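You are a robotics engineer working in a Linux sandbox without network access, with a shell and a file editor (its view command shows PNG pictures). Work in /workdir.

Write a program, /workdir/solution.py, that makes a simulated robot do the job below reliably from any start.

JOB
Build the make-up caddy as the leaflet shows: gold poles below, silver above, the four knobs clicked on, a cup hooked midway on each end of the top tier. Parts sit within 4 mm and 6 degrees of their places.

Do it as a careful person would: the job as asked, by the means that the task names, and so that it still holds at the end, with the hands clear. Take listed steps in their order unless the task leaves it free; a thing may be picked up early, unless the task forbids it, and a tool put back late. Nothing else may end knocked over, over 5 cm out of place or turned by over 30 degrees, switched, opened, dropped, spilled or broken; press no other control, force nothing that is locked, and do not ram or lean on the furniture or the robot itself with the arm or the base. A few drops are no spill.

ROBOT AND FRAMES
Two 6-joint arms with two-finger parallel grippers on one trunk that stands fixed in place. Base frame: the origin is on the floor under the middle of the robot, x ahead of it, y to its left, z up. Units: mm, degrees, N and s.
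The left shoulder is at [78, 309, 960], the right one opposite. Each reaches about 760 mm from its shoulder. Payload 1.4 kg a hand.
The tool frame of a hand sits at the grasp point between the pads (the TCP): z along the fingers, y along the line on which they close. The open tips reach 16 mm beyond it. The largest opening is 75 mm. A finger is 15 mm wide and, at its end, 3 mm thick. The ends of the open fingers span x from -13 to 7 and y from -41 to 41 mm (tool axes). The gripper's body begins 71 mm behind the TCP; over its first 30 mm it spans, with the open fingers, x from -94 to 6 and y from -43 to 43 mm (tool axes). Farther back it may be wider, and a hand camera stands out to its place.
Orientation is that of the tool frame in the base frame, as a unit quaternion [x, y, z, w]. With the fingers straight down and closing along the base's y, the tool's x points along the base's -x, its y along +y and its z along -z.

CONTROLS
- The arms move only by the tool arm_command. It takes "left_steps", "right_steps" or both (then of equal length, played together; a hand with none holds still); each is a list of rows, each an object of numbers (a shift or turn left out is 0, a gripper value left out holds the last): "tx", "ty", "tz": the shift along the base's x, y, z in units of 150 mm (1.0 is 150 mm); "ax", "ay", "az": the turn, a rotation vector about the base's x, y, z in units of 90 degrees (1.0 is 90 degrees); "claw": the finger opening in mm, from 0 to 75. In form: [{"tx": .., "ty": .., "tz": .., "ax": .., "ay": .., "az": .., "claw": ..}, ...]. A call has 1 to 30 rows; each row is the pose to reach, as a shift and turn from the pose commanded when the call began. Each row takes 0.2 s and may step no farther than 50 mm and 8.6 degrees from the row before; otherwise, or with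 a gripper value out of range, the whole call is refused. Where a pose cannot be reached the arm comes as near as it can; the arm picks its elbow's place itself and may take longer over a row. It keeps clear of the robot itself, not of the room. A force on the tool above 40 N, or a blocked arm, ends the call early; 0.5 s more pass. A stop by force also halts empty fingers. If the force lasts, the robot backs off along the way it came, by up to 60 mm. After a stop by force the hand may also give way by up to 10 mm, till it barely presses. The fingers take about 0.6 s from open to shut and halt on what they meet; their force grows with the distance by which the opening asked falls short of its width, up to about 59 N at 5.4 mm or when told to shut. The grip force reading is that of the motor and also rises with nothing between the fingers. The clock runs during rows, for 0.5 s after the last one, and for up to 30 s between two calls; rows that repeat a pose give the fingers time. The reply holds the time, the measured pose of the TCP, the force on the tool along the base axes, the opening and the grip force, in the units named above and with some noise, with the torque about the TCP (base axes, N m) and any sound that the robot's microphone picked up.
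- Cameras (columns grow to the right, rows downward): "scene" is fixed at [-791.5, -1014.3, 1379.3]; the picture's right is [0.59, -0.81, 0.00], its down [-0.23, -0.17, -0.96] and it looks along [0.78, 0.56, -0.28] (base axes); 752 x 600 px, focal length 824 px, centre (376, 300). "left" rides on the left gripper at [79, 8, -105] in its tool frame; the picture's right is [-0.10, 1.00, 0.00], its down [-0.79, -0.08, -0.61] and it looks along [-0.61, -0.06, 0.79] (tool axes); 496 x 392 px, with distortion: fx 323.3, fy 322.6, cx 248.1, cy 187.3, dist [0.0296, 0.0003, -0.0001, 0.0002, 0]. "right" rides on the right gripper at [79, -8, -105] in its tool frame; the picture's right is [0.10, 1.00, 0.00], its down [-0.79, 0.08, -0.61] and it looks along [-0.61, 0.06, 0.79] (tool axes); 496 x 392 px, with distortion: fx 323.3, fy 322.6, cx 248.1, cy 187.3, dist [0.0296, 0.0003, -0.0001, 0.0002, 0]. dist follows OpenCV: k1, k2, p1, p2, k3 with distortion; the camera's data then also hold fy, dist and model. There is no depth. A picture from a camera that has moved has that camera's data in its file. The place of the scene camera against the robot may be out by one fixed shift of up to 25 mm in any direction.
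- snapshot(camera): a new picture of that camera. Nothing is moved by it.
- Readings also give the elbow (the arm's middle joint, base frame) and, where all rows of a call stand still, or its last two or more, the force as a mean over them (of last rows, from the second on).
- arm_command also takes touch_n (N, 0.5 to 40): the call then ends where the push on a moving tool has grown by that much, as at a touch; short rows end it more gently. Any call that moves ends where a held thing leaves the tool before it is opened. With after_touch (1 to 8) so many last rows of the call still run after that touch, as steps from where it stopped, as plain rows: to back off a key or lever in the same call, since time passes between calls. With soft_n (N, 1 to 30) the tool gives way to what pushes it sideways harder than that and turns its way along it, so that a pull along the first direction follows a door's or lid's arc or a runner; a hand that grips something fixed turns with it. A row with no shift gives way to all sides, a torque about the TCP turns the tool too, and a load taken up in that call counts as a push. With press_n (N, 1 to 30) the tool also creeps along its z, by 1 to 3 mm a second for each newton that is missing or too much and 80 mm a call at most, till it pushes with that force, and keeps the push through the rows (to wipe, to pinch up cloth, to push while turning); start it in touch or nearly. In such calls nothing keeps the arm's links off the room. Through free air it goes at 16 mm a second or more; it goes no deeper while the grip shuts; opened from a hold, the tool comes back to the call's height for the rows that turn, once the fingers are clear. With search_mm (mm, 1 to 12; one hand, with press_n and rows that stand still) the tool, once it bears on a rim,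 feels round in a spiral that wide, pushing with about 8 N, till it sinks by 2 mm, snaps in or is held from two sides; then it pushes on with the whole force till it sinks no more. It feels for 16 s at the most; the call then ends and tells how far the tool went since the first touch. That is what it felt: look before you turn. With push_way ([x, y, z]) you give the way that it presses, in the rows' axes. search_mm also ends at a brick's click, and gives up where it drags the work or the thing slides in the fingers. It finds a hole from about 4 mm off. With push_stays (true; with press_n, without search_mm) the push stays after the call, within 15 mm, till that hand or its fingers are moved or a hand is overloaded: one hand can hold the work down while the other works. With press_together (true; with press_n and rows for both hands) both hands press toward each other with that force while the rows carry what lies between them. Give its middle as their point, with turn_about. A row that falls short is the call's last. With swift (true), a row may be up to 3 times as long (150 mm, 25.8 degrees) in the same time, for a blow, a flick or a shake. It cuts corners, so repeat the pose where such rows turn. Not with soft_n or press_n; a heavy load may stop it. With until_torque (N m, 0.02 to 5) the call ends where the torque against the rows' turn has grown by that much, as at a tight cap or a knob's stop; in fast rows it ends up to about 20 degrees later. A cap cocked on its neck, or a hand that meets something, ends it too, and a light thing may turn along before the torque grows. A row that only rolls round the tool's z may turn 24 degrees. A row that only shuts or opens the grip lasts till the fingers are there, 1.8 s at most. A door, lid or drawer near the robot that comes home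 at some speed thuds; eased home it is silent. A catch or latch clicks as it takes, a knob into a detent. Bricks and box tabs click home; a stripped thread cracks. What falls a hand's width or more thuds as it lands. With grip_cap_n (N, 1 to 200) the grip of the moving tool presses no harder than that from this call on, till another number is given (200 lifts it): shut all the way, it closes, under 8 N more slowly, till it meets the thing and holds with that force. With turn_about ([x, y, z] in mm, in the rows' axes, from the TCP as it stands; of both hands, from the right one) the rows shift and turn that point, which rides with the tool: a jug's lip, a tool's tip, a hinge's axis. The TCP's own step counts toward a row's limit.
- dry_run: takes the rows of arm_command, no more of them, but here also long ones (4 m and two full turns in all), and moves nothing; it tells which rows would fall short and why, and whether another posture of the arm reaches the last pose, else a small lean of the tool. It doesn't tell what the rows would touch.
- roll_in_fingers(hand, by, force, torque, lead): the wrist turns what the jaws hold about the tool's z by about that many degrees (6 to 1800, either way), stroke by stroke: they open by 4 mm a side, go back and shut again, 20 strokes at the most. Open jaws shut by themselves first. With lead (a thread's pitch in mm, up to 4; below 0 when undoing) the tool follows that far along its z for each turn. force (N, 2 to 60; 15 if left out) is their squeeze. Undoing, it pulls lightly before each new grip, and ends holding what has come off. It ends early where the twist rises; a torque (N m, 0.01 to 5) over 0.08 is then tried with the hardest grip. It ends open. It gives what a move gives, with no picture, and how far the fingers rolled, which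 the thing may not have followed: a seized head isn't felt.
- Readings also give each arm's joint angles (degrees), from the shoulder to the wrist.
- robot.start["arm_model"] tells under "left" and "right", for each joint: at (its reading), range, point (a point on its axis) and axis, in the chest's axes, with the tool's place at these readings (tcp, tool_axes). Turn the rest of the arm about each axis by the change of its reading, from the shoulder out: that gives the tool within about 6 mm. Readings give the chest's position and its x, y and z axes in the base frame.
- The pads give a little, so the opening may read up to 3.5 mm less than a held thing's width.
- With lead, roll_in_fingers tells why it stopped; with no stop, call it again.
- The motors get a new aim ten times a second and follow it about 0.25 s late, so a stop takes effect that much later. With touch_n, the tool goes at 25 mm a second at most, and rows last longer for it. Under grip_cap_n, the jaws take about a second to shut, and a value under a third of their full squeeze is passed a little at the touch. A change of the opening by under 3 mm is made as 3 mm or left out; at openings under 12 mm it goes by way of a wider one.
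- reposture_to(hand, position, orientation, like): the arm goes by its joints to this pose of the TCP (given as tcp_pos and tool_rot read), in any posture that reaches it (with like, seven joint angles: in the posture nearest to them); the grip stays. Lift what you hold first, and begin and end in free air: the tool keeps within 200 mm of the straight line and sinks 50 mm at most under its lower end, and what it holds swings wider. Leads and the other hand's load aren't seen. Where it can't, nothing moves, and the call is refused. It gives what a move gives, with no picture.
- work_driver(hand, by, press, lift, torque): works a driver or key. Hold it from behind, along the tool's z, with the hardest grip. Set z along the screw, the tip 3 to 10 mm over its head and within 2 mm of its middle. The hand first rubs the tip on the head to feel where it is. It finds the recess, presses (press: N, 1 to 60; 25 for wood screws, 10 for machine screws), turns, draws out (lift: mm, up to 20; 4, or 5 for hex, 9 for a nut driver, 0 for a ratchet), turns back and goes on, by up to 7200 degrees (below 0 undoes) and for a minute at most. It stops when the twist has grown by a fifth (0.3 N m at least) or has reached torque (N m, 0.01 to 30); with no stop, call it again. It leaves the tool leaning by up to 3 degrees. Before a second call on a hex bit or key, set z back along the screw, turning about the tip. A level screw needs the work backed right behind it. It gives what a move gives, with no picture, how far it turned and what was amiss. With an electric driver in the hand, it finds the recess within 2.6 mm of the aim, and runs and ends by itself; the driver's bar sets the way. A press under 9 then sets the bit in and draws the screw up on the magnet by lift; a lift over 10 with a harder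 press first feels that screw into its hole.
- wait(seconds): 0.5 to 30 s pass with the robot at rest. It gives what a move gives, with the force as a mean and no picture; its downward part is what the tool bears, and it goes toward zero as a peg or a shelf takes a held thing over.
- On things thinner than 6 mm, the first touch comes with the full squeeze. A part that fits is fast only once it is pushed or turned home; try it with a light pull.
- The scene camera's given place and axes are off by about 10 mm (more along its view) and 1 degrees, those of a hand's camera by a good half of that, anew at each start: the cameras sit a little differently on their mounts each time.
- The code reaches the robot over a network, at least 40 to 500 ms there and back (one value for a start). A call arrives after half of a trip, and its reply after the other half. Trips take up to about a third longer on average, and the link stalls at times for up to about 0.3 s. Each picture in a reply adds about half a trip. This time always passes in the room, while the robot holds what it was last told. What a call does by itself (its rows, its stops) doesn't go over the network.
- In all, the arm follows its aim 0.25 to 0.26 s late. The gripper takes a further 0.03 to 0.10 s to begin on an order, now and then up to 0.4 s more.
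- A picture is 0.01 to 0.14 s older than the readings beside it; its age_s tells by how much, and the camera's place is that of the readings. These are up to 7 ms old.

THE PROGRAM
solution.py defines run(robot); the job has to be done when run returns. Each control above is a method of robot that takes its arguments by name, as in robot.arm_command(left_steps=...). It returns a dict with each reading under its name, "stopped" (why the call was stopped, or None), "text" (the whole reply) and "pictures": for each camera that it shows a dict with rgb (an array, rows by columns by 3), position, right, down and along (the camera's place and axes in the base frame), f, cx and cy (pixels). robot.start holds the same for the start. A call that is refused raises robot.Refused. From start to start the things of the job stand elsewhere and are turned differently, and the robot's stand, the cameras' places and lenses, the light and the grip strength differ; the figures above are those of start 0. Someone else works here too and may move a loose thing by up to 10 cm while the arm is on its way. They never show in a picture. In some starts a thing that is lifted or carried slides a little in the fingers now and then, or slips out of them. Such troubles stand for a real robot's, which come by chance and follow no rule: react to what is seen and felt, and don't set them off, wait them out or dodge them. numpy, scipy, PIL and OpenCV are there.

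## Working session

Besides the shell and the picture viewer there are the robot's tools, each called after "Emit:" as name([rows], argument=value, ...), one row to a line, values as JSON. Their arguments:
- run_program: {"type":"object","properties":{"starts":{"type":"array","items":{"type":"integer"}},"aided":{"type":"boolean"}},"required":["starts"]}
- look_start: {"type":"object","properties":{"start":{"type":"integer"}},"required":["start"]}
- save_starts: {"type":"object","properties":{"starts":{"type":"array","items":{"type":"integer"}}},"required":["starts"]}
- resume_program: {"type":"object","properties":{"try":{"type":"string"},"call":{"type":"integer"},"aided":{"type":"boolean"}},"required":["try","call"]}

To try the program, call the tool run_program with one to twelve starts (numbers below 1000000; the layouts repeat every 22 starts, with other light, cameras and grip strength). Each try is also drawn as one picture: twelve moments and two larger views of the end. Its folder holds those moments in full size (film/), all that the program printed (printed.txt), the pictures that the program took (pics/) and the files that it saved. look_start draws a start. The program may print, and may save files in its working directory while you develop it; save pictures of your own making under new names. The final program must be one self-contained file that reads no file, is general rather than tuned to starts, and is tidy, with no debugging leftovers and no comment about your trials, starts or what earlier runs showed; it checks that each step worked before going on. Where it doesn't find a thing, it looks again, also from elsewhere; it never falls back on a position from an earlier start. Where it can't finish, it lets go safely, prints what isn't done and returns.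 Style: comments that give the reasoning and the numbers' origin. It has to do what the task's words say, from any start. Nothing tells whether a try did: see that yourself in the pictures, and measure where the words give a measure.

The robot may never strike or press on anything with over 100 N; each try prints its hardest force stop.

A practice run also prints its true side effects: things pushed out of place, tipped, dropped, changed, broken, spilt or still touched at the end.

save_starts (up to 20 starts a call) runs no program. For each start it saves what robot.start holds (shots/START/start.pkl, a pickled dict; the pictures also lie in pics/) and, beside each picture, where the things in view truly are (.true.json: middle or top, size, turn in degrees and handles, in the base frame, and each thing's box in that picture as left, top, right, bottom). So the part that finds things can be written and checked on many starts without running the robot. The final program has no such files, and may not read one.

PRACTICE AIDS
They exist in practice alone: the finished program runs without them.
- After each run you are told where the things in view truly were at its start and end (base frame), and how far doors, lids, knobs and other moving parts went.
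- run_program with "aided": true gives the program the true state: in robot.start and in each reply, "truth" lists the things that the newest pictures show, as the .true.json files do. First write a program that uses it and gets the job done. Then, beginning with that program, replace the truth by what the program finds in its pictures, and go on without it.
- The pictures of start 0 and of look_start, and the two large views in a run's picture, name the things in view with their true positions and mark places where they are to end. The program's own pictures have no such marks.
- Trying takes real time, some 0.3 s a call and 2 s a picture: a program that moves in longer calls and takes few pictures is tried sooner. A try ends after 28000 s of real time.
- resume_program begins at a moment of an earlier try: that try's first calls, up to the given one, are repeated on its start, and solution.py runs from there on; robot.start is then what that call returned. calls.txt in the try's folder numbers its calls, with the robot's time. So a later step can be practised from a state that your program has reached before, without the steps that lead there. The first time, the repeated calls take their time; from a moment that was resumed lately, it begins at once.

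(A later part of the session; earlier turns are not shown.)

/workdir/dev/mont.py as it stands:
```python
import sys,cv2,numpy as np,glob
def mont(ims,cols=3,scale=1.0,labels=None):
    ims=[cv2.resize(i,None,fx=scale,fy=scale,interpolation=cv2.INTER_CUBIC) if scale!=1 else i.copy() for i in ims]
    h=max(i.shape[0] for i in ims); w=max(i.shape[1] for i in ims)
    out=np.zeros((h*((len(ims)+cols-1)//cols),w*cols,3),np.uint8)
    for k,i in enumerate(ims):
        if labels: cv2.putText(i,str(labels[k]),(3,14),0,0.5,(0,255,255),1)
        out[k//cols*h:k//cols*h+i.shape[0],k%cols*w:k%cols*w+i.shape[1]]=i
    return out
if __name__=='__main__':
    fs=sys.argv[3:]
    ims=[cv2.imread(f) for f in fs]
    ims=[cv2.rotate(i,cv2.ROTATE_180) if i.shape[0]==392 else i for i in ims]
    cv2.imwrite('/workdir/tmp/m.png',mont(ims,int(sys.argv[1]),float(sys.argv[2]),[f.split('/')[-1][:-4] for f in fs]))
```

```bash
cd /workdir; sed -n 271,530p dev/src/90_job.py; cat dev/runner.py
```

```text
            self.shake(thing, 1.5 + attempt)
            self.look(both, thing, carrier)
            self.check_hold(move)
            note("  hover", untwist(thing.guess.T @ move.grasp.T))
            if self.line_up(move, place, tool, goal) and self.push_home(arm, place, tool, height):
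                break
            note("  missed", miss(thing, goal()), arm.force)
            self.servo(arm, shift(z=max(place.depth + 14 - height(), 12)) @ arm.T, 3)
            self.shake(self.base, 1)
            aside = 1.2 * attempt * unit(RANDOM.normal(size=2))     # in case the pictures mislead
        else:
            raise Trouble(f"the {thing.kind.name} does not go home")
        self.release(arm, carrier, goal(), 1.5, 2.5)
        self.shake(self.base, 1)
        if place.kind is KNOB and self.snapped():       # pulling at it now would lift the tier
            self.seat(thing, place)
        self.look(both, thing)
        note("  seated", miss(thing, goal()), self.heard)
        if not thing.seated:
            if place.kind is KNOB or not self.sits(thing, place):
                raise Trouble(f"the {thing.kind.name} does not sit right")
            self.seat(thing, place)

    def seat(self, thing, place):
        """The fits hold a part more exactly than a picture can tell; only a cup has play."""
        carrier = self.filled[place.carrier]
        thing.put(carrier, *((thing.T, 1, 1.5) if place.kind is CUP else (self.goal(place), 0.4, 0.4)))
        thing.seated, self.filled[place.name] = True, thing

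    # ---------------------------------------------------------------------------------- planning

    def resting_spots(self, thing, space, count=90):
        """Free places on the mat, the roomiest of many random ones. A tier may hang over the edge."""
        kind, rest = thing.kind, resting_poses(thing.kind)[thing.kind in (GOLD, SILVER)]
        x, y, yaw = (RANDOM.uniform(-limit, limit, 2000) for limit in (MAT_X, MAT_Y, 180))
        spots = self.mat.T @ shift(x, y) @ turn(Z, yaw) @ rest
        spots = spots[spots[:, X, 3] < 580 + kind.shape.radius]
        points = apply(spots, kind.skin[::len(kind.skin) // 100])
        spare = 35 if kind is TIER else -3
        on_mat = (abs(apply(inverse(self.mat.T), points)[..., :2]) < [MAT_X + spare, MAT_Y + spare]).all((1, 2))
        room = space.distance(points[on_mat], 15.0).min(1) + 15
        for tray in self.known:         # a flat part could lie inside a tray without being near its skin
            if tray.kind in (BASE, TIER) and tray is not thing:
                room[box_distance(spots[on_mat, :3, 3], tray.T, (TRAY_X, TRAY_Y, 50)) < 0] = 0
        return spots[on_mat][np.argsort(-np.minimum(room, 25 if kind is TIER else 40), kind="stable")[:min(count, (room > 12).sum())]]

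    def stopover(self, thing, goal):
        """The best move that puts a thing down somewhere, to be taken anew."""
        space = self.space(without=thing)
        later = space if thing is self.base else space.plus(self.caddy_cloud())
        spots = self.resting_spots(thing, later)
        if not len(spots):
            return Move(np.inf, thing, None, None, None, None)
        move = detour(self.arms, ways_to_hold(self.arms, thing, space, self.whim, True), thing, goal, spots, space,
                      later if thing.kind in (KNOB, CUP) else space)
        return last_resort(thing, spots, space) if move.cost == np.inf and thing.parent in self.arms else move

    def put_aside(self, move):
        note(" detour", move.cost, move.arm and move.arm.name, move.arm and move.goal[:3, 3])
        if move.cost == np.inf:
            raise Trouble(f"no grasp brings the {move.thing.kind.name} to its place")
        self.pick(move)
        self.set_down(move)

    def fetch(self, things, goal, afresh):
        """Picks up the handiest of the things in a grasp that reaches the goal, if need be after stopovers.
        One that is in a hand already goes first; `afresh` has it put down and taken anew."""
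        for thing in things:
            if thing.parent in self.arms:
                things = [thing]
                if afresh:
                    self.put_aside(self.stopover(thing, goal))
        for _ in range(4):
            moves = []
            for thing in things:
                space = self.space(without=thing)
                moves.append(direct_move(ways_to_hold(self.arms, thing, space, self.whim), thing, goal, space))
            move = min(moves, key=lambda m: (m.cost, norm(m.thing.middle - goal[:3, 3])))
            note(" direct", [m.cost for m in moves], move.arm.name)
            stop = self.stopover(move.thing, goal) if move.cost > 6 else move      # 6: within mm of a limit
            if move.cost < stop.cost + 1:
                self.pick(move)
                return move
            self.put_aside(stop)
            things = [move.thing]
        raise Trouble(f"no grasp brings the {things[0].kind.name} to its place")

    def choose_site(self):
        """Where the caddy is to stand: across the robot's front, near enough for both arms, its feet
        on the mat, clear of poles, pegs and tiers, and with few small parts to clear away."""
        x, y = grid(np.arange(-100, 100, 5), np.arange(-60, 61, 5))
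        sites = self.mat.T @ shift(x, y) @ turn(Z, -90)
        costs = abs(sites[:, X, 3] - 430) / 40 + abs(sites[:, Y, 3]) / 40
        feet = np.array([[x, y, 4] for x, y in CORNERS])
        for thing in self.known[1:]:
            points = apply(inverse(sites), apply(thing.T, thing.kind.skin[::len(thing.kind.skin) // 40 + 1]))
            if thing.kind is PEG:
                costs += 20 * (norm(points[:, :, None] - feet).min((1, 2)) < 14)
            elif thing is not self.base and thing.parent not in self.arms:
                gap = norm(np.maximum(abs(points[..., :2]) - [TRAY_X, TRAY_Y], 0)).min(1)
                costs += 0.4 * (gap < 40) if thing.kind in (KNOB, CUP) else 20 * (gap < 8) + np.exp(-gap / 15)
        self.site = sites[costs.argmin()]
        note("site", self.site[:3, 3], costs.min())

    def tidy(self):
        """Takes away the small parts that lie on the site, and those that the caddy would put out of reach."""
        caddy = self.caddy_cloud()
        for thing in sorted(self.loose(CUP, KNOB), key=lambda thing: thing.parent not in self.arms):
            ways = ways_to_hold(self.arms, thing, self.space(without=thing).plus(caddy))
            cost = min(costs.min() for _, _, costs, _, _ in ways)
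            under = not self.filled and box_distance(thing.middle, self.site, (TRAY_X, TRAY_Y, 50)) < 15 + thing.kind.shape.radius
            note("prepare", thing.kind.name, thing.middle, under, cost)
            if under or cost > 4 or thing.parent in self.arms:
                goals = [self.site @ pose_in_caddy(place) for place in PLACES.values() if place.kind is thing.kind]
                move = self.stopover(thing, min(goals, key=lambda T: norm(T[:3, 3] - thing.middle)))
                if under or move.cost < np.inf:
                    self.put_aside(move)

    def fill(self, place):
        note("==", place.name)
        if not self.loose(place.kind):
            self.search(None)
        if not self.loose(place.kind):
            raise Trouble(f"no {place.kind.name} is to be found", PATIENCE / 6)
        if not any(thing.parent in self.arms for thing in self.loose(place.kind)):
            if place.kind is BASE:
                self.choose_site()
            if place.name in TIDY_BEFORE and self.setbacks < TRIES / 2:
                self.tidy()
        move = self.fetch(self.loose(place.kind), self.goal(place), self.setbacks % 3 == 2)
        if place.kind is not BASE:
            return self.insert(move, place)
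        self.set_down(move)
        off = miss(self.base, self.site)
        if norm(off[:3]) > 12 or norm(off[3:5]) > 2:
            raise Trouble("the base does not stand right")
        self.base.put(self.mat, nearest_likeness(BASE, self.base.T, self.site), (1, 1, 0.3), (0.2, 0.2, 0.5))
        self.filled[place.name] = self.base

    # -------------------------------------------------------------------------- checks and rescue

    def refind_caddy(self, views, area):
        """A caddy that has been shifted is found again by its topmost tray."""
        tray = [thing for thing in self.filled.values() if thing.kind in (BASE, TIER)][-1]
        if self.settle(views, [tray])[tray] < DOUBTFUL - 0.15:
            rest = [thing for thing in self.known if not thing.rides_on(self.base)]
            for T in itertools.islice(self.find(tray.kind, views, area, tray.T[Z, 3], 2, rest), 1):
                x, y, _, _, _, yaw = step_between(tray.T, nearest_likeness(tray.kind, T, tray.T))
                self.base.put(self.mat, stepped(self.base.T, np.array([x, y, 0, 0, 0, yaw])), (3, 3, 0.5), (0.3, 0.3, 2))
                if len(self.filled) == 1:
                    self.filled.clear()

    def review(self, views, things):
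        """Makes sure of the things. A part of the last step that sits badly becomes loose again, and a
        loose one that the pictures leave in doubt becomes missing. Gives the merits."""
        top = max((PLACES[name].step for name in self.filled), default=0)
        for thing in things:
            thing.loosen(*((1, 1.5) if thing.seated else (0.5, 0.5)))
        places, merits = {thing: PLACES[name] for name, thing in self.filled.items()}, self.settle(views, things)
        for thing, merit in merits.items():
            place = places.get(thing)
            note("  review", thing.kind.name, merit, place and miss(thing, self.goal(place)))
            if place and place.step == top and (merit < GONE or place.kind is CUP and not self.sits(thing, place)):
                thing.seated, place = False, None
                del self.filled[places[thing].name]
            if merit < DOUBTFUL - 0.11 and not place:
                self.lose(thing)
        return merits

    def search(self, around):
        """Looks round a place where something was amiss, and all over the table if parts are still missing."""
        count, area = len(self.belief.guesses), self.ground(20, around, 170)
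        things = [thing for thing in self.parts if thing in self.known and thing.parent not in self.arms
                  and (around is None or norm((thing.middle - around)[:2]) < 130 + thing.kind.shape.radius)]
        spots = np.concatenate([self.ground(35, around, 170)] + [thing.middle + 15 * BALL[:2] for thing in things])
        views = self.tour(spots, 12 if around is None else 6, (260, 420))
        if self.filled and self.base in things:
            self.refind_caddy(views, area)
        merits = self.review(views, things)
        for thing in self.missing():        # it may have dropped back where it came from, or into a place
            poses = [self.goal(place) for place in PLACES.values() if place.kind is thing.kind
                     and place.carrier in self.filled and place.name not in self.filled]
            for T in poses + [self.picked_at.get(thing, thing.T)]:
                merit, T = best_match(views, thing.kind, [T], self.known, spread(3, 4))
                if merit > 0.5 and thing not in self.known:
                    self.found(thing, T, views)
        self.find_missing(views, area)
        self.known += [thing for thing in self.missing() if merits.get(thing, 0) > GONE + 0.1]      # nothing fits better
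        self.belief.forget_from(count)
        self.suspect = None
        if self.missing() and around is not None:
            self.search(None)

    def recover(self):
        """After trouble: the hands come up, and what is in doubt is looked at."""
        for arm in self.arms:
            if arm.way_up is not None:
                if not self.held_by(arm):
                    self.grip(arm, arm.opening)
                self.rise(arm)
        if self.suspect is not None:
            self.search(self.suspect)

    def inspect(self):
        """Looks at the caddy from all round."""
        count, things = len(self.belief.guesses), list(self.filled.values())
        spots = np.concatenate([thing.middle + 10 * BALL[:2] for thing in things if thing.kind not in (BASE, TIER)])
        self.shake(self.base, 1)
        self.review(self.tour(spots, 4, (230, 330)), things)
        self.belief.forget_from(count)

    def next_place(self):
        """The first open place of the leaflet's current step that has not been given up."""
        places = [place for place in PLACES.values() if place.name not in self.filled]
        places = [place for place in places if place.step == places[0].step and self.failures[place.name] < TRIES]
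        return places[0] if places and self.patience > 0 else None

    def attempt(self, name, action):
        self.setbacks = self.failures[name]
        try:
            self.recover()
            action()
        except (Trouble, self.robot.Refused) as trouble:
            print(f"{name}: {trouble}")
            note("TROUBLE", name, trouble)
            self.failures[name] += 1
            self.patience -= getattr(trouble, "weight", 1)

    def build(self):
        while self.floor > self.mat.T[Z, 3] and self.patience > 0:
            self.attempt("survey", self.survey)
        for _ in range(3):
            while place := self.next_place():
                self.attempt(place.name, lambda: self.next_place() is place and self.fill(place))
            if len(self.filled) > 1 and self.patience > 0:
                self.attempt("inspection", self.inspect)
            if not self.next_place():
                break

    def finish(self):
        """Puts down what a hand still holds and takes the hands clear."""
        for arm, _ in itertools.product(self.arms, range(3)):
            self.suspect = None
            if thing := self.held_by(arm):
                self.attempt("letting go", lambda: self.put_aside(self.stopover(thing, thing.T)))
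        for arm in self.arms:
            self.suspect = None
            self.attempt("leaving", lambda: self.travel(arm, self.homes[arm]))


def run(robot):
    builder = Builder(robot)
    builder.build()
    builder.finish()
    undone = [name for name in PLACES if name not in builder.filled]
    print("Not done: " + ", ".join(undone) if undone else "The caddy is built.")
"""dev runner: logs, overlays, checkpoints"""
import os; os.environ['OMP_NUM_THREADS']='1'; os.environ['OPENBLAS_NUM_THREADS']='1'
import sys,pickle,time,traceback,shutil,importlib.util
import numpy as np, cv2
cv2.setNumThreads(1)
sys.path.insert(0,'/workdir/dev')
import caddy as c
from dbg import draw,mont,truth_kind
def fmt(w):
    if isinstance(w,(float,np.floating)): return '%.2f'%w
    if isinstance(w,np.ndarray): return '['+' '.join('%.1f'%x for x in w.ravel())+']'
    if isinstance(w,(list,tuple)): return '('+' '.join(fmt(x) for x in w)+')'
    return str(w)
class Proxy:
    def __init__(s,robot,calls=0):
        s.r=robot; s.start=robot.start; s.Refused=robot.Refused; s.calls=calls; s.t=robot.start.get('time_s',0); s.truth=None; s.stops=0; s.cl=open('calls.log','w',buffering=1); s.last=robot.start
    def __getattr__(s,name):
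        def f(**k):
            r=getattr(s.r,name)(**k); s.calls+=1; s.t=r.get('time_s',s.t); s.truth=r.get('truth',s.truth)
            if name!='snapshot':
                s.last=r; h='left' if 'left_steps' in k or k.get('hand')=='left' else 'right'; rows=k.get(h+'_steps',[{}])
                print(s.calls,s.t,name,h,len(rows),fmt(np.array([rows[-1].get(a,0)*(150 if a[0]=='t' else 90) for a in('tx','ty','tz','ax','ay','az')])),rows[-1].get('claw',''),{a:b for a,b in k.items() if 'steps' not in a} or '',r.get(h+'_tcp_pos'),'F',r.get(h+'_ft_force'),'w',r.get(h+'_gripper_width'),r.get(h+'_grasp_force'),r.get('stopped') or '',[l for l in r['text'].split('\n') if 'sound' in l.lower() or 'heard' in l.lower()] or '',file=s.cl)
                s.stops+=bool(r.get('stopped'))
                if r.get('stopped') or any('sound' in a for a in r): print(r['text'][:1500],file=open('stops.log','a'))
            return r
        return f
KINDS={k.name:k for k in vars(c).values() if isinstance(k,c.Kind)}
class P(pickle.Pickler):
    def persistent_id(s,o):
        if isinstance(o,c.Kind): return o.name
        if isinstance(o,Proxy): return 'robot'
    def reducer_override(s,o):
        return (c.View,o.args) if isinstance(o,c.View) and hasattr(o,'args') and o.args[2] is o.chain and not getattr(s,'plain',0) else NotImplemented
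class U(pickle.Unpickler):
    def persistent_load(s,n): return s.robot if n=='robot' else KINDS[n]
def load(path,robot=None):
    u=U(open(path,'rb')); u.robot=robot; return u.load()
def setup(robot,resume=None):
    calls=int(resume.split('_')[-1][:-4]) if resume else 0
    R=Proxy(robot,calls); log=open('log.txt','w',buffering=1); os.makedirs('ov',exist_ok=True); os.makedirs('ck',exist_ok=True)
    c.note=lambda *w: print('%d %.0f'%(R.calls,R.t),*map(fmt,w),file=log)
    shutil.copy('/workdir/dev/caddy.py','caddy_used.py')
    fit=c.fit
    def fit2(belief,views,things,wanted,*a,**k):
        seen=fit(belief,views,things,wanted,*a,**k)
        if belief is b.belief and 0<len(views)<=3:
            cv2.imwrite('ov/%04d.jpg'%R.calls,mont([draw(v,seen,2) for v in views],len(views)),[1,88])
        return seen
    c.fit=fit2
    b=load(resume,R) if resume else c.Builder(R)
    return b,R
def checkpoint(b,R,name):
    P(open('ck/%s_%d.pkl'%(name.replace(' ',''),R.calls),'wb')).dump(b)
def tshort(t): return '%s %s y%d t%d'%(t['name'].split()[-1] if 'pole' not in t['name'] else t['name'].split()[1],fmt(np.array(t['centre'])).replace('.0',''),t.get('yaw',0),t.get('tilt',0))
def whole(robot,resume=None,until=None,max_t=2400,max_cpu=700,max_fail=12,max_stops=2,dump=True):
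    """the whole job with logs and checkpoints"""
    b,R=setup(robot,resume); rec=open('rec.pkl','wb'); B=c.Builder; attempt,settle,survey=B.attempt,B.settle,B.survey
    os.makedirs('lk',exist_ok=True); init=c.View.__init__
    def init2(v,picture,balance,chain,blocks): init(v,picture,balance,chain,blocks); v.args=picture,balance,chain,blocks
    c.View.__init__=init2
    def settle2(s,views,things):
        if dump: seen,s.seen=s.seen,[]; P(open('lk/%04d.pkl'%R.calls,'wb')).dump((s,views,things)); s.seen=seen
        m=settle(s,views,things)
        pickle.dump(dict(call=R.calls,t=R.t,truth=R.truth,known=[(x.kind.name,x.T,x.parent in s.arms) for x in s.known],merits=[(x.kind.name,v) for x,v in m.items()],arms=[(a.T,a.reading,a.offsets) for a in s.arms]),rec); rec.flush()
        return m
    def attempt2(s,name,action):
        n=sum(s.failures.values()); attempt(s,name,action)
        R.snapshot(camera='scene')
        if R.truth: print(R.calls,name,'|',' | '.join(tshort(t) for t in R.truth),file=open('truth.log','a'))
        c.note('done',name,'cpu',time.process_time()); checkpoint(s,R,name)
        if until==name and n==sum(s.failures.values()): raise KeyboardInterrupt
    B.attempt,B.settle=attempt2,settle2
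    t0=R.t; note=c.note
    def note2(*w):
        note(*w)
        if R.t-t0>max_t or time.process_time()>max_cpu or sum(b.failures.values())>max_fail or R.stops>=max_stops: note('LIMIT'); print('limit'); c.note=note; raise KeyboardInterrupt
    c.note=note2
    c.print=lambda *w:None
    try:
        b.build(); b.finish()
    except KeyboardInterrupt: pass
    except Exception: c.note(traceback.format_exc()); print(traceback.format_exc()[-300:])
    print('filled',len(b.filled),dict(b.failures),'t %.0f'%R.t)
```

```bash
cd /workdir; ls runs/ | tail -12; cat dev/lg.py; python3 dev/lg.py 016 29 655 700 | cut -c1-220 | head -90
```

```text
015_start18
015_start3
015_start4
015_start7
016_start15
016_start23
016_start25
016_start26
016_start29
016_start32
016_start34
016_start5
"""lg.py RUN START A B : log and calls between call numbers A and B, merged"""
import sys,re
run,st,a,b=sys.argv[1],sys.argv[2],int(sys.argv[3]),int(sys.argv[4]); d=f'/workdir/runs/{run}_start{st}/' if run!='sim' else f'/workdir/tmp/sim_{st}/'
L=[]
for k,f in enumerate(('calls.log','log.txt')):
    for n,l in enumerate(open(d+f)):
        w=l.split()
        if w and w[0].isdigit() and a<=int(w[0])<=b and 'dry_run' not in l and (' merit ' not in l or '-m' in sys.argv):
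            l=l.replace('arm_command ','').replace('{\'grip_cap_n\': ','cap').replace(', ',' ')
            if k==0 and '-l' in sys.argv: continue
            L.append((int(w[0]),k,n,' '.join([w[0]]+l.split()[2:])[:200]))
for x in sorted(L): print(('  > ' if x[1]==0 else '')+x[3])
  > 655 left 1 [2.2 1.0 3.6 -0.2 -0.6 0.2] [660.4 156.9 803.3] F [4.3 -0.8 0.0] w 21.6 0.0
656 look ((tier 0.67))
656 pick tier [0.1 0.0 0.1 0.3 -0.3 -0.4]
  > 657 left 3 [-0.3 0.9 -12.0 0.2 0.2 0.4] [662.5 155.0 798.2] F [3.5 0.2 3.1] w 21.6 0.5
  > 658 left 3 [-2.7 2.6 -12.0 1.1 1.3 0.8] [665.1 154.5 796.0] F [3.0 -0.4 5.3] w 21.6 0.0
  > 659 left 3 [-5.3 3.1 -12.0 1.6 2.4 0.9] [656.8 163.0 776.2] F [-1.6 1.0 0.6] w 22.0 0.5
  > 660 left 1 [2.1 -3.7 4.5 -1.1 -1.1 -0.8] [656.2 160.5 776.8] F [-3.1 -0.3 0.7] w 22.0 0.2
  > 661 left 1 [1.8 -1.4 2.9 -0.4 -0.7 -0.3] [657.8 158.7 779.5] F [1.7 0.7 0.8] w 22.0 0.0
  > 662 left 1 [1.0 -0.5 1.5 -0.4 -0.5 -0.1] [658.2 158.6 780.0] F [-3.6 -0.8 0.6] w 21.6 0.0
662 at [1.8 -0.9 2.3 -0.5 -0.7 -0.3] [-3.6 -0.8 0.6]
  > 663 left 3 [0.0 0.0 0.0 0.0 0.0 0.0] 0.0 cap200} [659.0 157.6 779.2] F [4.7 0.9 2.0] w 2.5 52.1
663 width 2.50 2.00
  > 664 left 4 [-0.0 0.3 47.6 0.0 -0.0 -0.0] [658.6 159.4 824.4] F [-4.1 -0.2 -1.4] w 2.5 51.9
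665 look ((tier 0.80))
665 held [-1.3 0.2 -1.0 0.3 -2.6 0.4] 2.50
665 watch 0.27 206 [-101.3 -173.9 119.7] False
  > 667 right 15 [123.7 295.8 35.4 5.8 -41.3 83.4] [394.7 -136.5 1041.5] F [-0.2 -0.2 -0.2] w 74.9 0.0
668 look ((tier 0.88))
  > 670 left 18 [-238.6 -154.2 200.8 -6.8 3.3 75.0] [426.1 19.8 1031.4] F [6.6 0.0 -0.6] w 2.9 51.8
672 kept tier 0.39 223 0.41 223 0.61 3.67
672 look ((tier 0.40) (tier 0.92))
672 hover [-0.8 0.3 0.7 -0.4 -1.0 0.3]
  > 673 left 3 [-7.1 -10.3 -12.0 -0.4 1.2 -4.8] [426.9 -2.5 1032.1] F [6.3 1.9 2.2] w 2.9 52.1
  > 674 left 3 [-7.3 9.3 -12.0 5.7 2.2 -2.1] [422.6 -0.6 1023.1] F [4.6 0.6 2.5] w 4.3 51.8
  > 675 left 2 [-3.1 7.3 -5.2 2.7 0.5 -0.2] [419.4 4.4 1017.7] F [7.2 -1.4 2.6] w 4.3 52.0
675 missed [-1.2 -2.5 34.3 -0.6 0.4 -0.5] [7.2 -1.4 2.6]
  > 676 left 2 [0.1 0.2 12.0 0.0 -0.0 0.0] [417.4 7.4 1023.0] F [5.7 -0.2 -0.6] w 4.3 52.0
  > 677 left 1 [2.0 -2.8 6.7 -1.4 -0.7 -0.0] [418.8 8.3 1029.4] F [8.0 -0.6 0.0] w 4.0 51.9
679 refit tier 0.42 204 0.50 201 0.82 16.69
679 look ((tier 0.50) (tier 0.81))
679 hover [-4.1 0.2 2.1 1.1 -2.5 -1.4]
679 missed [1.3 0.6 50.5 -1.3 -1.2 -0.9] [8.0 -0.6 0.0]
  > 680 left 2 [0.1 0.2 12.0 0.0 -0.0 0.0] [419.2 11.3 1040.5] F [7.2 -1.6 -2.8] w 3.6 52.2
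682 kept tier 0.55 200 0.55 205 0.70 -0.06
682 look ((tier 0.54) (tier 0.81))
682 hover [-2.2 0.6 2.2 -1.8 -0.5 -0.8]
682 missed [5.0 6.2 54.4 1.7 0.7 1.7] [7.2 -1.6 -2.8]
  > 683 left 2 [0.1 0.2 12.0 0.0 -0.0 0.0] [418.6 14.8 1049.3] F [7.2 -0.8 -4.7] w 3.6 52.1
  > 684 left 1 [0.6 -3.3 3.0 -1.4 -0.3 0.1] [419.2 15.1 1051.6] F [8.4 0.1 -4.9] w 3.6 51.7
686 look ((tier 0.62) (tier 0.80))
686 hover [-1.9 0.1 2.4 -2.4 0.4 0.7]
686 missed [3.7 11.5 59.8 5.0 1.9 1.4] [8.4 0.1 -4.9]
  > 687 left 2 [0.1 0.2 12.0 0.0 -0.0 0.0] [417.8 17.8 1061.6] F [9.7 -3.2 -4.6] w 4.0 51.9
687 TROUBLE upper tier the tier does not go home
688 done upper tier cpu 163.79
688 == upper tier
688 direct (0.06) left
688 watch 0.53 224 [-113.0 -159.4 127.8] False
  > 690 right 3 [31.1 1.3 14.9 -3.0 -7.0 -7.4] [383.1 -131.1 1040.1] F [-12.9 1.6 2.7] w 74.2 0.1
691 look ((tier 0.88))
  > 693 left 3 [-4.9 -10.4 -37.6 -4.1 -0.4 -3.1] [421.8 11.1 1036.7] F [11.9 -2.3 -1.3] w 5.8 52.2
695 refit tier 0.30 230 0.35 230 0.71 11.63
695 look ((tier 0.36) (tier 0.91))
695 hover [-0.4 -0.7 0.0 1.7 1.1 -0.5]
695 missed [7.1 4.1 53.9 -1.5 -0.4 0.6] [11.9 -2.3 -1.3]
  > 696 left 2 [0.1 0.2 12.0 0.0 -0.0 0.0] [422.6 11.9 1046.5] F [12.1 -0.5 -3.2] w 6.1 51.9
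698 kept tier 0.42 221 0.39 219 0.95 -6.22
698 look ((tier 0.42) (tier 0.87))
698 hover [-2.0 -1.1 1.1 1.9 -2.2 -0.7]
698 missed [10.9 4.4 66.7 -1.8 -3.5 0.6] [12.1 -0.5 -3.2]
  > 699 left 2 [0.1 0.2 12.0 0.0 -0.0 0.0] [422.3 12.0 1056.3] F [11.4 -1.6 -4.5] w 6.5 51.8
```

```bash
cd /workdir; ls runs/016_start29/ov | awk -F. '$1>=660 && $1<=745' | tr '\n' ' '; python3 dev/mont.py 1 0.6 runs/016_start29/ov/0672.jpg runs/016_start29/ov/0695.jpg
```

```text
0665.jpg 0668.jpg 0672.jpg 0679.jpg 0682.jpg 0686.jpg 0691.jpg 0695.jpg 0698.jpg 0701.jpg 0704.jpg 0713.jpg 0717.jpg 0720.jpg 0724.jpg 0728.jpg 0732.jpg 0744.jpg 
```

View /workdir/tmp/m.png

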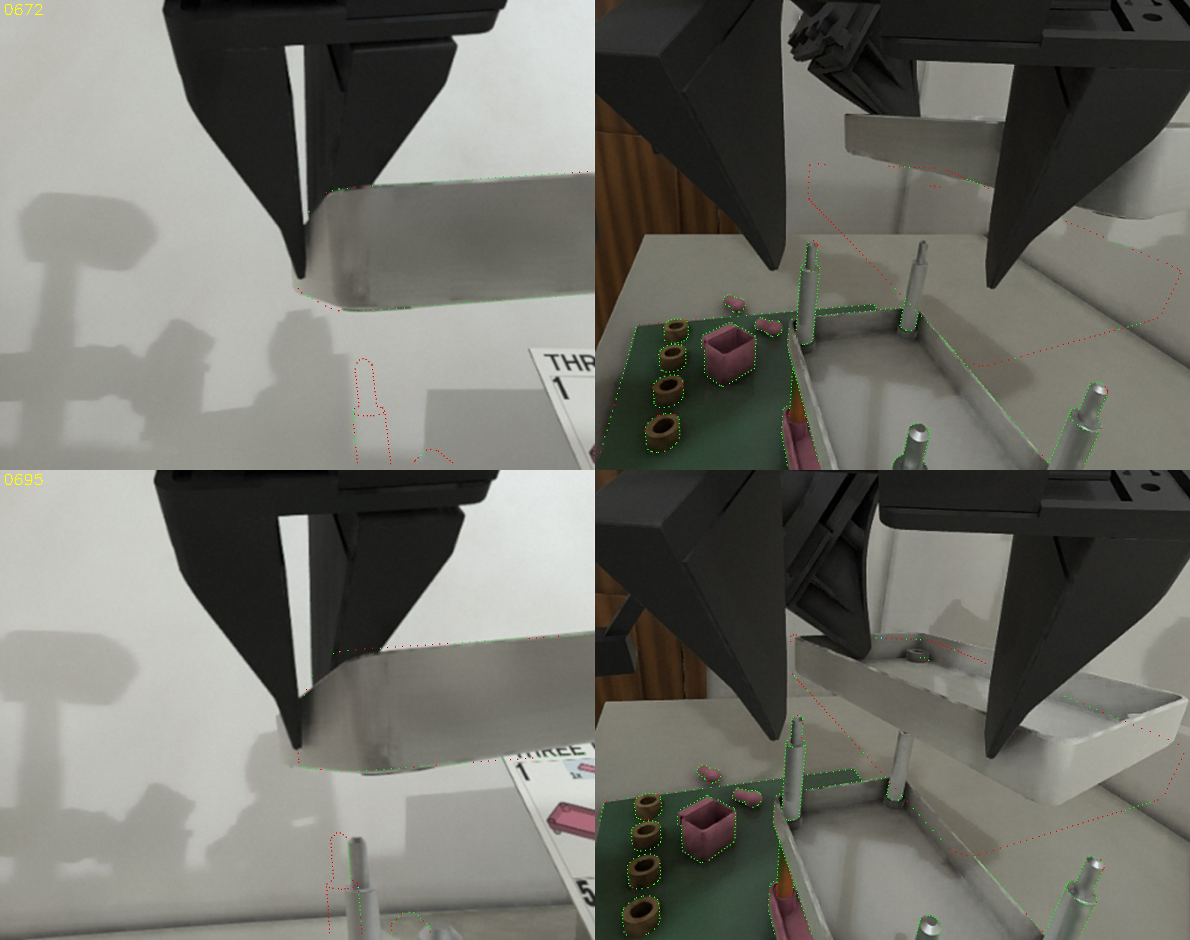

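```bash
cd /workdir; ls runs/016_start29/ runs/016_start29/film; ls runs/016_start29/pics | grep scene | grep png | tr '\n' ' '
```

```text
runs/016_start29/:
caddy_used.py
calls.log
calls.txt
ck
film
film.png
lk
log.txt
ov
pics
printed.txt
rec.pkl
solution.py
truth.log

runs/016_start29/film:
00_0s.png
01_71s.png
02_206s.png
03_367s.png
04_602s.png
05_748s.png
06_958s.png
07_1223s.png
08_1488s.png
09_1656s.png
10_1839s.png
11_1848s.png
000_scene.png 073_scene.png 080_scene.png 085_scene.png 090_scene.png 095_scene.png 1057_scene.png 1169_scene.png 1233_scene.png 127_scene.png 1297_scene.png 1335_scene.png 1384_scene.png 1400_scene.png 1403_scene.png 1406_scene.png 212_scene.png 261_scene.png 310_scene.png 370_scene.png 425_scene.png 472_scene.png 528_scene.png 577_scene.png 627_scene.png 632_scene.png 667_scene.png 732_scene.png 750_scene.png 784_scene.png 853_scene.png 900_scene.png 945_scene.png 
```

```bash
cd /workdir; sed -n 665,692p runs/016_start29/calls.txt | cut -c1-260; python3 dev/mont.py 2 1.0 runs/016_start29/pics/732_scene.png runs/016_start29/pics/750_scene.png; cat runs/016_start29/pics/732_scene.json | head -c 600
```

```text
665 869.5 s snapshot
666 870.4 s dry_run
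667 874.1 s arm_command
668 874.3 s snapshot
669 875.4 s dry_run
670 879.7 s arm_command
671 879.9 s snapshot
672 880.2 s snapshot
673 883.3 s arm_command
674 884.6 s arm_command
675 885.7 s arm_command
676 886.9 s arm_command
677 887.8 s arm_command
678 888.0 s snapshot
679 888.3 s snapshot
680 891.3 s arm_command
681 891.5 s snapshot
682 891.8 s snapshot
683 894.7 s arm_command
684 895.6 s arm_command
685 895.8 s snapshot
686 896.1 s snapshot
687 898.5 s arm_command
688 898.7 s snapshot
689 899.1 s dry_run
690 900.5 s arm_command
691 900.7 s snapshot
692 901.6 s dry_run
{"position": [140.9, -1011.2, 1317.8], "right": [0.9177, -0.3972, 0.0], "down": [-0.1951, -0.4507, -0.8711], "along": [0.346, 0.7994, -0.4911], "f": 707.5, "cx": 376.0, "cy": 300.0, "age_s": 0.071}
```

View /workdir/tmp/m.png

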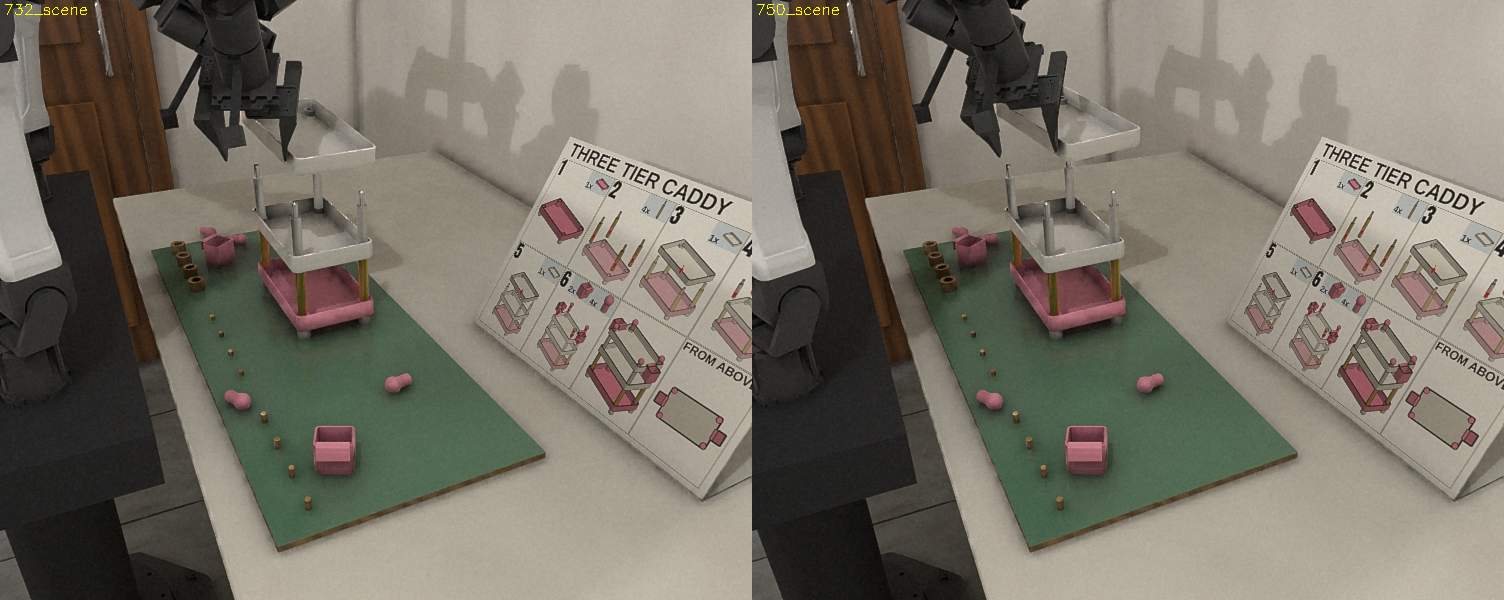

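```bash
cd /workdir; python3 dev/lg.py 016 29 925 1010 | cut -c1-170 | grep -v "right [0-9]* \[.*w 7[45]" | head -120
```

```text
925 look ((knob 0.73) (tier 0.88))
925 watched 32.00 317.65
925 gap 12 [-1.1 0.9 21.6 -0.4 0.4 -0.0] [-0.8 1.4 -0.2 -0.6 0.1 -0.0]
  > 926 right 2 [0.8 -1.1 -9.5 0.4 -0.4 -0.1] [393.4 4.5 1003.3] F [0.5 0.8 0.3] w 19.1 51.5
928 look ((knob 0.73) (tier 0.85))
928 watched 20.00 306.83
928 gap 3 [0.4 -0.2 12.2 -0.2 -0.1 0.0] [0.2 0.0 0.2 -0.2 -0.3 0.0]
  > 929 right 2 [-0.3 0.1 -5.0 0.2 0.1 0.2] [393.5 4.1 999.4] F [-0.5 -0.1 1.1] w 19.1 51.5
929 push [0.3 -0.6 -4.1 0.2 -0.4 0.0] 995.64 [-0.5 -0.1 1.1] 0.95
  > 930 right 2 [-0.3 0.6 -5.0 -0.2 0.4 -0.0] [393.4 4.9 993.3] F [0.7 -0.5 0.3] w 19.1 51.8
930 push [0.3 0.1 -6.1 -0.1 -0.1 0.1] 989.56 [0.7 -0.5 0.3] -0.14
  > 931 right 2 [-0.3 -0.1 -5.0 0.1 0.1 -0.1] [392.5 6.4 992.3] F [1.3 -1.2 2.9] w 19.1 51.8
931 push [-0.5 1.5 -1.1 1.1 0.1 0.4] 988.46 [1.3 -1.2 2.9] 3.86
  > 932 right 2 [0.6 -1.5 -4.9 -1.1 -0.1 -0.4] [392.7 6.2 991.8] F [0.7 0.3 3.8] w 19.1 52.2
932 push [-0.3 1.3 -0.7 1.4 0.4 0.3] 987.95 [0.7 0.3 3.8] 8.28
  > 933 right 6 [2.2 -7.0 -15.4 -5.6 -0.9 -0.9] [392.8 4.4 989.5] F [-0.8 -0.9 7.2] w 19.1 52.1
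933 push [-0.2 -0.7 -2.5 -0.3 0.1 -0.4] 985.65 [-0.8 -0.9 7.2] 21.40
  > 934 right 4 [1.3 -2.8 -9.2 -2.2 -0.4 0.1] [392.5 6.1 987.7] F [-2.0 -1.0 11.9] w 19.1 52.1
934 push [-0.5 1.0 -1.8 -0.2 0.4 -0.2] 983.83 [-2.0 -1.0 11.9] 28.85
  > 935 right 4 [1.6 -4.5 -9.3 -2.3 -0.7 -0.1] [392.5 5.4 986.9] F [-0.6 -0.7 16.8] w 19.1 52.0
935 push [-0.5 0.3 -0.8 -0.3 0.5 -0.2] 983.07 [-0.6 -0.7 16.8] 37.32
  > 936 right 4 [1.5 -3.7 -9.2 -2.2 -0.8 -0.2] [391.2 7.5 985.5] F [-1.5 -2.2 22.1] w 19.1 51.9
936 push [-1.7 2.3 -1.5 0.1 -0.0 -0.1] 981.53 [-1.5 -2.2 22.1] 45.14
  > 937 right 4 [2.8 -5.8 -9.3 -2.6 -0.3 -0.3] [393.3 5.6 984.1] F [-1.6 -1.3 23.4] w 19.1 52.0
937 push [0.4 0.4 -1.3 -0.0 0.6 -0.3] 980.23 [-1.6 -1.3 23.4] 53.08
  > 938 right 4 [0.7 -3.8 -9.2 -2.5 -1.0 -0.1] [391.7 6.5 981.8] F [-0.6 -2.6 27.2] w 19.1 52.2
938 push [-1.2 1.2 -2.4 -0.2 0.5 -0.1] 977.90 [-0.6 -2.6 27.2] 60.01
  > 939 right 4 [2.3 -4.7 -9.2 -2.3 -0.9 -0.3] [392.4 6.5 977.5] F [-2.0 -2.3 28.6] w 19.1 52.0
939 push [-0.5 1.0 -4.3 -0.6 -0.1 -0.2] 973.58 [-2.0 -2.3 28.6] 64.95
  > 940 right 4 [1.5 -4.6 -9.3 -1.8 -0.3 -0.2] [393.1 7.6 976.1] F [-2.5 -3.0 35.7] w 19.1 51.4
940 push [0.2 2.1 -1.4 -0.6 -0.1 -0.2] 972.14 [-2.5 -3.0 35.7] 72.81
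  > 941 right 13 [-14.0 38.5 88.5 22.6 5.1 2.8] [393.8 5.1 993.8] F [-0.9 0.3 -1.0] w 19.1 51.8
941 eased [1.0 0.1 2.4 0.8 -0.4 0.0] [-0.9 0.3 -1.0] False
941 missed [1.0 0.1 2.4 0.8 -0.4 0.0] [-0.9 0.3 -1.0]
  > 942 right 2 [0.1 -0.2 20.8 -0.0 -0.0 -0.0] [394.9 4.5 1012.6] F [0.0 -0.3 -0.7] w 19.1 52.3
944 look ((knob 0.79) (tier 0.83))
944 hover [2.6 0.3 -0.2 -0.1 -4.0 1.5]
946 look ((knob 0.84) (tier 0.85))
946 watched 28.00 312.71
946 gap 12 [1.7 -0.1 21.2 0.3 0.2 -0.0] [0.0 0.1 0.2 0.2 0.1 -0.0]
  > 947 right 2 [-1.8 0.4 -8.9 -0.3 -0.2 0.4] [392.1 5.5 1004.9] F [0.5 0.0 0.4] w 19.1 52.1
  > 948 right 1 [1.2 -0.3 -1.3 -0.1 -0.1 -0.0] [392.2 4.9 1003.6] F [1.2 0.1 -0.5] w 19.1 51.9
950 look ((knob 0.75) (tier 0.85))
950 watched 18.00 307.42
950 gap 3 [-0.6 -1.3 12.3 0.4 0.3 -0.0] [0.6 -1.0 0.1 0.3 0.1 -0.0]
  > 951 right 1 [0.5 1.5 -0.1 -0.4 -0.3 0.3] [393.5 6.2 1004.4] F [-0.7 -1.1 0.4] w 19.1 52.2
  > 952 right 1 [-0.9 0.1 -0.9 0.2 0.5 0.2] [393.3 6.4 1002.5] F [-2.6 -0.7 -0.4] w 19.1 51.5
954 look ((knob 0.69) (tier 0.85))
954 watched 19.00 303.59
954 gap 3 [1.4 -0.6 11.5 -0.3 0.1 -0.0] [0.8 -0.4 0.3 0.1 0.1 -0.0]
  > 955 right 1 [-1.5 0.5 0.7 0.3 -0.1 0.0] [391.1 7.0 1000.1] F [1.2 -0.2 0.4] w 19.1 51.8
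  > 956 right 1 [1.1 -0.2 2.9 0.3 0.0 0.2] [392.9 7.5 1005.5] F [-1.5 -0.3 -1.1] w 19.1 51.5
  > 957 right 1 [-0.5 -0.4 -1.7 -0.1 0.0 -0.2] [391.9 7.3 1004.2] F [2.2 0.4 1.8] w 19.1 52.0
  > 958 right 1 [0.2 -0.2 -0.5 -0.1 0.0 -0.1] [391.4 7.1 1004.2] F [-1.5 0.2 -0.1] w 19.1 52.0
  > 959 right 2 [0.9 -0.2 -5.0 -0.5 -0.2 0.2] [391.5 8.3 1003.3] F [0.0 -0.2 2.5] w 19.1 51.9
959 push [-0.7 1.4 -1.0 0.8 0.2 0.0] 999.93 [0.0 -0.2 2.5] 4.11
  > 960 right 2 [0.8 -1.4 -5.0 -0.8 -0.2 -0.0] [391.9 9.2 1002.7] F [-0.5 0.3 4.7] w 19.1 52.2
960 push [-0.2 2.3 -0.8 1.3 0.4 0.2] 999.29 [-0.5 0.3 4.7] 8.50
  > 961 right 2 [-0.8 1.4 10.2 0.8 0.2 0.0] [391.9 7.7 1004.7] F [1.1 0.2 -0.4] w 19.1 51.8
961 eased [-0.5 0.8 13.7 0.1 0.3 -0.0] [1.1 0.2 -0.4] False
961 missed [-0.5 0.8 13.7 0.1 0.3 -0.0] [1.1 0.2 -0.4]
  > 962 right 2 [0.1 -0.1 12.0 -0.0 -0.0 -0.0] [392.2 6.5 1014.4] F [0.1 -0.1 -0.2] w 19.1 51.7
964 look ((knob 0.83) (tier 0.86))
964 hover [2.5 0.4 -0.5 -0.2 -2.8 2.8]
  > 965 right 1 [-0.4 -0.6 -2.4 -0.3 -1.2 0.3] [392.2 6.2 1012.9] F [1.7 0.1 0.3] w 19.1 52.1
967 look ((knob 0.79) (tier 0.86))
967 watched 24.00 306.95
967 gap 12 [-0.3 -0.7 21.4 -0.2 0.1 -0.0] [0.2 -0.5 -0.4 0.2 -0.1 0.0]
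  > 968 right 2 [-0.9 0.5 -9.3 0.2 -0.1 0.7] [391.6 6.1 1005.1] F [-1.4 -1.3 -1.2] w 19.1 51.9
  > 969 right 1 [-0.4 0.6 -1.5 0.2 0.5 0.1] [392.5 6.4 1002.1] F [-0.4 0.1 -0.4] w 19.1 51.9
971 refit knob 0.57 54 0.76 55 0.00 10.24
971 look ((knob 0.72) (tier 0.86))
971 watched 19.00 314.80
971 gap 3 [0.3 -0.9 12.0 -0.7 -0.4 -0.0] [0.1 -0.3 1.2 -0.6 -0.2 -0.0]
  > 972 right 1 [-1.4 0.3 0.2 0.7 0.4 0.0] [390.1 6.8 1000.4] F [0.3 0.0 -0.3] w 19.1 51.8
  > 973 right 1 [1.0 0.1 1.8 0.5 0.1 0.2] [390.6 7.3 1002.4] F [1.3 0.1 -0.8] w 19.1 52.3
975 look ((knob 0.60) (tier 0.90))
975 watched 12.00 312.85
975 gap 3 [-1.9 0.5 12.3 0.2 -0.3 0.0] [-0.2 0.2 -0.0 -0.0 -0.3 0.0]
  > 976 right 1 [0.9 -0.6 -0.2 -0.2 0.3 0.2] [392.2 6.3 1003.8] F [-2.7 0.1 -0.7] w 19.1 52.0
  > 977 right 1 [-0.6 0.2 -1.5 0.0 0.2 0.0] [391.6 6.4 1002.7] F [-0.4 -0.6 0.4] w 19.1 52.1
  > 978 right 2 [-0.0 0.2 -5.0 0.0 0.0 -0.0] [391.6 6.6 998.3] F [1.1 0.7 0.5] w 19.1 52.5
978 push [0.0 -0.0 -4.4 0.0 -0.0 0.1] 995.01 [1.1 0.7 0.5] 0.59
  > 979 right 2 [-0.0 0.0 -5.0 -0.0 0.1 -0.1] [390.6 6.9 992.2] F [0.5 0.4 1.4] w 19.1 52.0
979 push [-0.9 0.2 -6.2 0.4 0.0 0.1] 988.84 [0.5 0.4 1.4] -0.52
  > 980 right 2 [2.1 0.0 -5.0 -0.4 -0.0 -0.1] [392.1 8.5 991.6] F [-1.8 -1.2 2.2] w 19.1 52.0
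980 push [-0.5 1.6 -0.7 1.0 0.4 0.3] 988.19 [-1.8 -1.2 2.2] 3.87
  > 981 right 2 [0.6 -1.5 -4.9 -1.0 -0.4 -0.3] [392.2 8.6 991.1] F [2.3 -0.9 6.2] w 19.1 52.1
981 push [-0.4 1.7 -0.8 1.6 0.4 -0.1] 987.57 [2.3 -0.9 6.2] 8.30
  > 982 right 6 [2.4 -7.2 -15.6 -5.8 -1.1 -0.5] [391.9 7.5 988.4] F [-1.1 -1.5 10.0] w 19.1 51.9
982 push [-0.8 0.4 -2.8 -0.2 0.3 -0.1] 984.98 [-1.1 -1.5 10.0] 21.15
  > 983 right 4 [1.9 -3.8 -9.2 -2.3 -0.7 -0.2] [392.1 7.4 987.8] F [0.8 -1.3 15.2] w 19.1 52.0
983 push [-0.6 0.3 -0.6 -0.5 0.3 -0.3] 984.38 [0.8 -1.3 15.2] 29.80
  > 984 right 4 [1.7 -3.8 -9.2 -2.0 -0.7 -0.0] [392.0 6.9 986.2] F [-0.1 -0.5 18.0] w 19.1 52.3
984 push [-0.7 -0.2 -1.6 0.1 0.1 -0.1] 982.75 [-0.1 -0.5 18.0] 37.44
  > 985 right 4 [1.8 -3.2 -9.2 -2.5 -0.6 -0.2] [392.2 8.8 985.2] F [-1.6 -3.1 21.3] w 19.1 52.2
985 push [-0.5 1.6 -1.0 -0.4 0.5 0.1] 981.76 [-1.6 -3.1 21.3] 45.68
  > 986 right 4 [1.6 -5.1 -9.2 -2.1 -1.0 -0.4] [392.2 7.4 982.8] F [-1.2 -2.9 24.7] w 19.1 51.7
986 push [-0.5 0.2 -2.4 -0.2 0.2 -0.2] 979.32 [-1.2 -2.9 24.7] 52.50
  > 987 right 4 [1.6 -3.6 -9.2 -2.2 -0.7 -0.1] [391.8 8.2 980.1] F [-1.0 -2.3 26.6] w 19.1 51.8
987 push [-0.8 0.9 -2.7 -0.3 0.3 -0.2] 976.60 [-1.0 -2.3 26.6] 59.05
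  > 988 right 4 [2.0 -4.4 -9.3 -2.2 -0.7 -0.1] [391.7 8.3 977.4] F [-1.4 -1.8 31.4] w 19.1 51.6
988 push [-0.9 0.9 -2.7 -0.3 -0.3 -0.3] 973.83 [-1.4 -1.8 31.4] 65.61
  > 989 right 11 [-14.5 33.2 80.0 20.4 6.0 2.0] [392.3 7.7 993.0] F [-0.6 -0.3 0.0] w 19.1 52.4
989 eased [-0.5 0.9 2.7 0.7 0.2 0.0] [-0.6 -0.3 0.0] False
989 missed [-0.5 0.9 2.7 0.7 0.2 0.0] [-0.6 -0.3 0.0]
  > 990 right 2 [0.1 -0.2 20.5 -0.0 -0.0 -0.0] [391.9 8.7 1011.3] F [-0.4 -0.8 -0.4] w 19.1 51.7
992 look ((knob 0.78) (tier 0.83))
992 hover [2.3 0.3 0.0 -1.1 -3.1 3.5]
  > 993 right 1 [-1.5 -1.3 0.7 -1.1 -0.9 0.0] [390.8 6.1 1012.8] F [1.6 0.7 0.3] w 19.1 51.7
995 look ((knob 0.84) (tier 0.84))
995 watched 21.00 307.10
995 gap 12 [-2.0 -0.9 21.4 0.4 0.6 -0.0] [0.2 0.4 -0.1 0.2 0.3 -0.0]
  > 996 right 2 [-0.6 1.0 -9.2 -0.4 -0.6 0.5] [389.5 6.7 1005.1] F [-0.1 -1.1 0.4] w 19.1 52.3
  > 997 right 1 [0.9 0.5 -1.6 0.4 -0.2 0.1] [389.7 7.5 1004.3] F [0.2 0.4 1.5] w 19.1 51.9
999 look ((knob 0.70) (tier 0.86))
999 watched 12.00 303.94
999 gap 3 [-2.8 -0.3 13.5 0.1 -0.2 0.0] [0.2 -0.3 0.5 0.1 -0.0 0.0]
  > 1000 right 1 [0.5 0.1 -1.3 -0.1 0.2 -0.1] [390.1 8.3 1004.0] F [-1.2 -0.7 2.4] w 19.1 52.0
  > 1001 right 1 [0.0 -0.6 -1.2 -0.4 0.1 -0.1] [390.5 8.2 1004.3] F [-0.5 -0.9 1.3] w 19.1 52.5
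```

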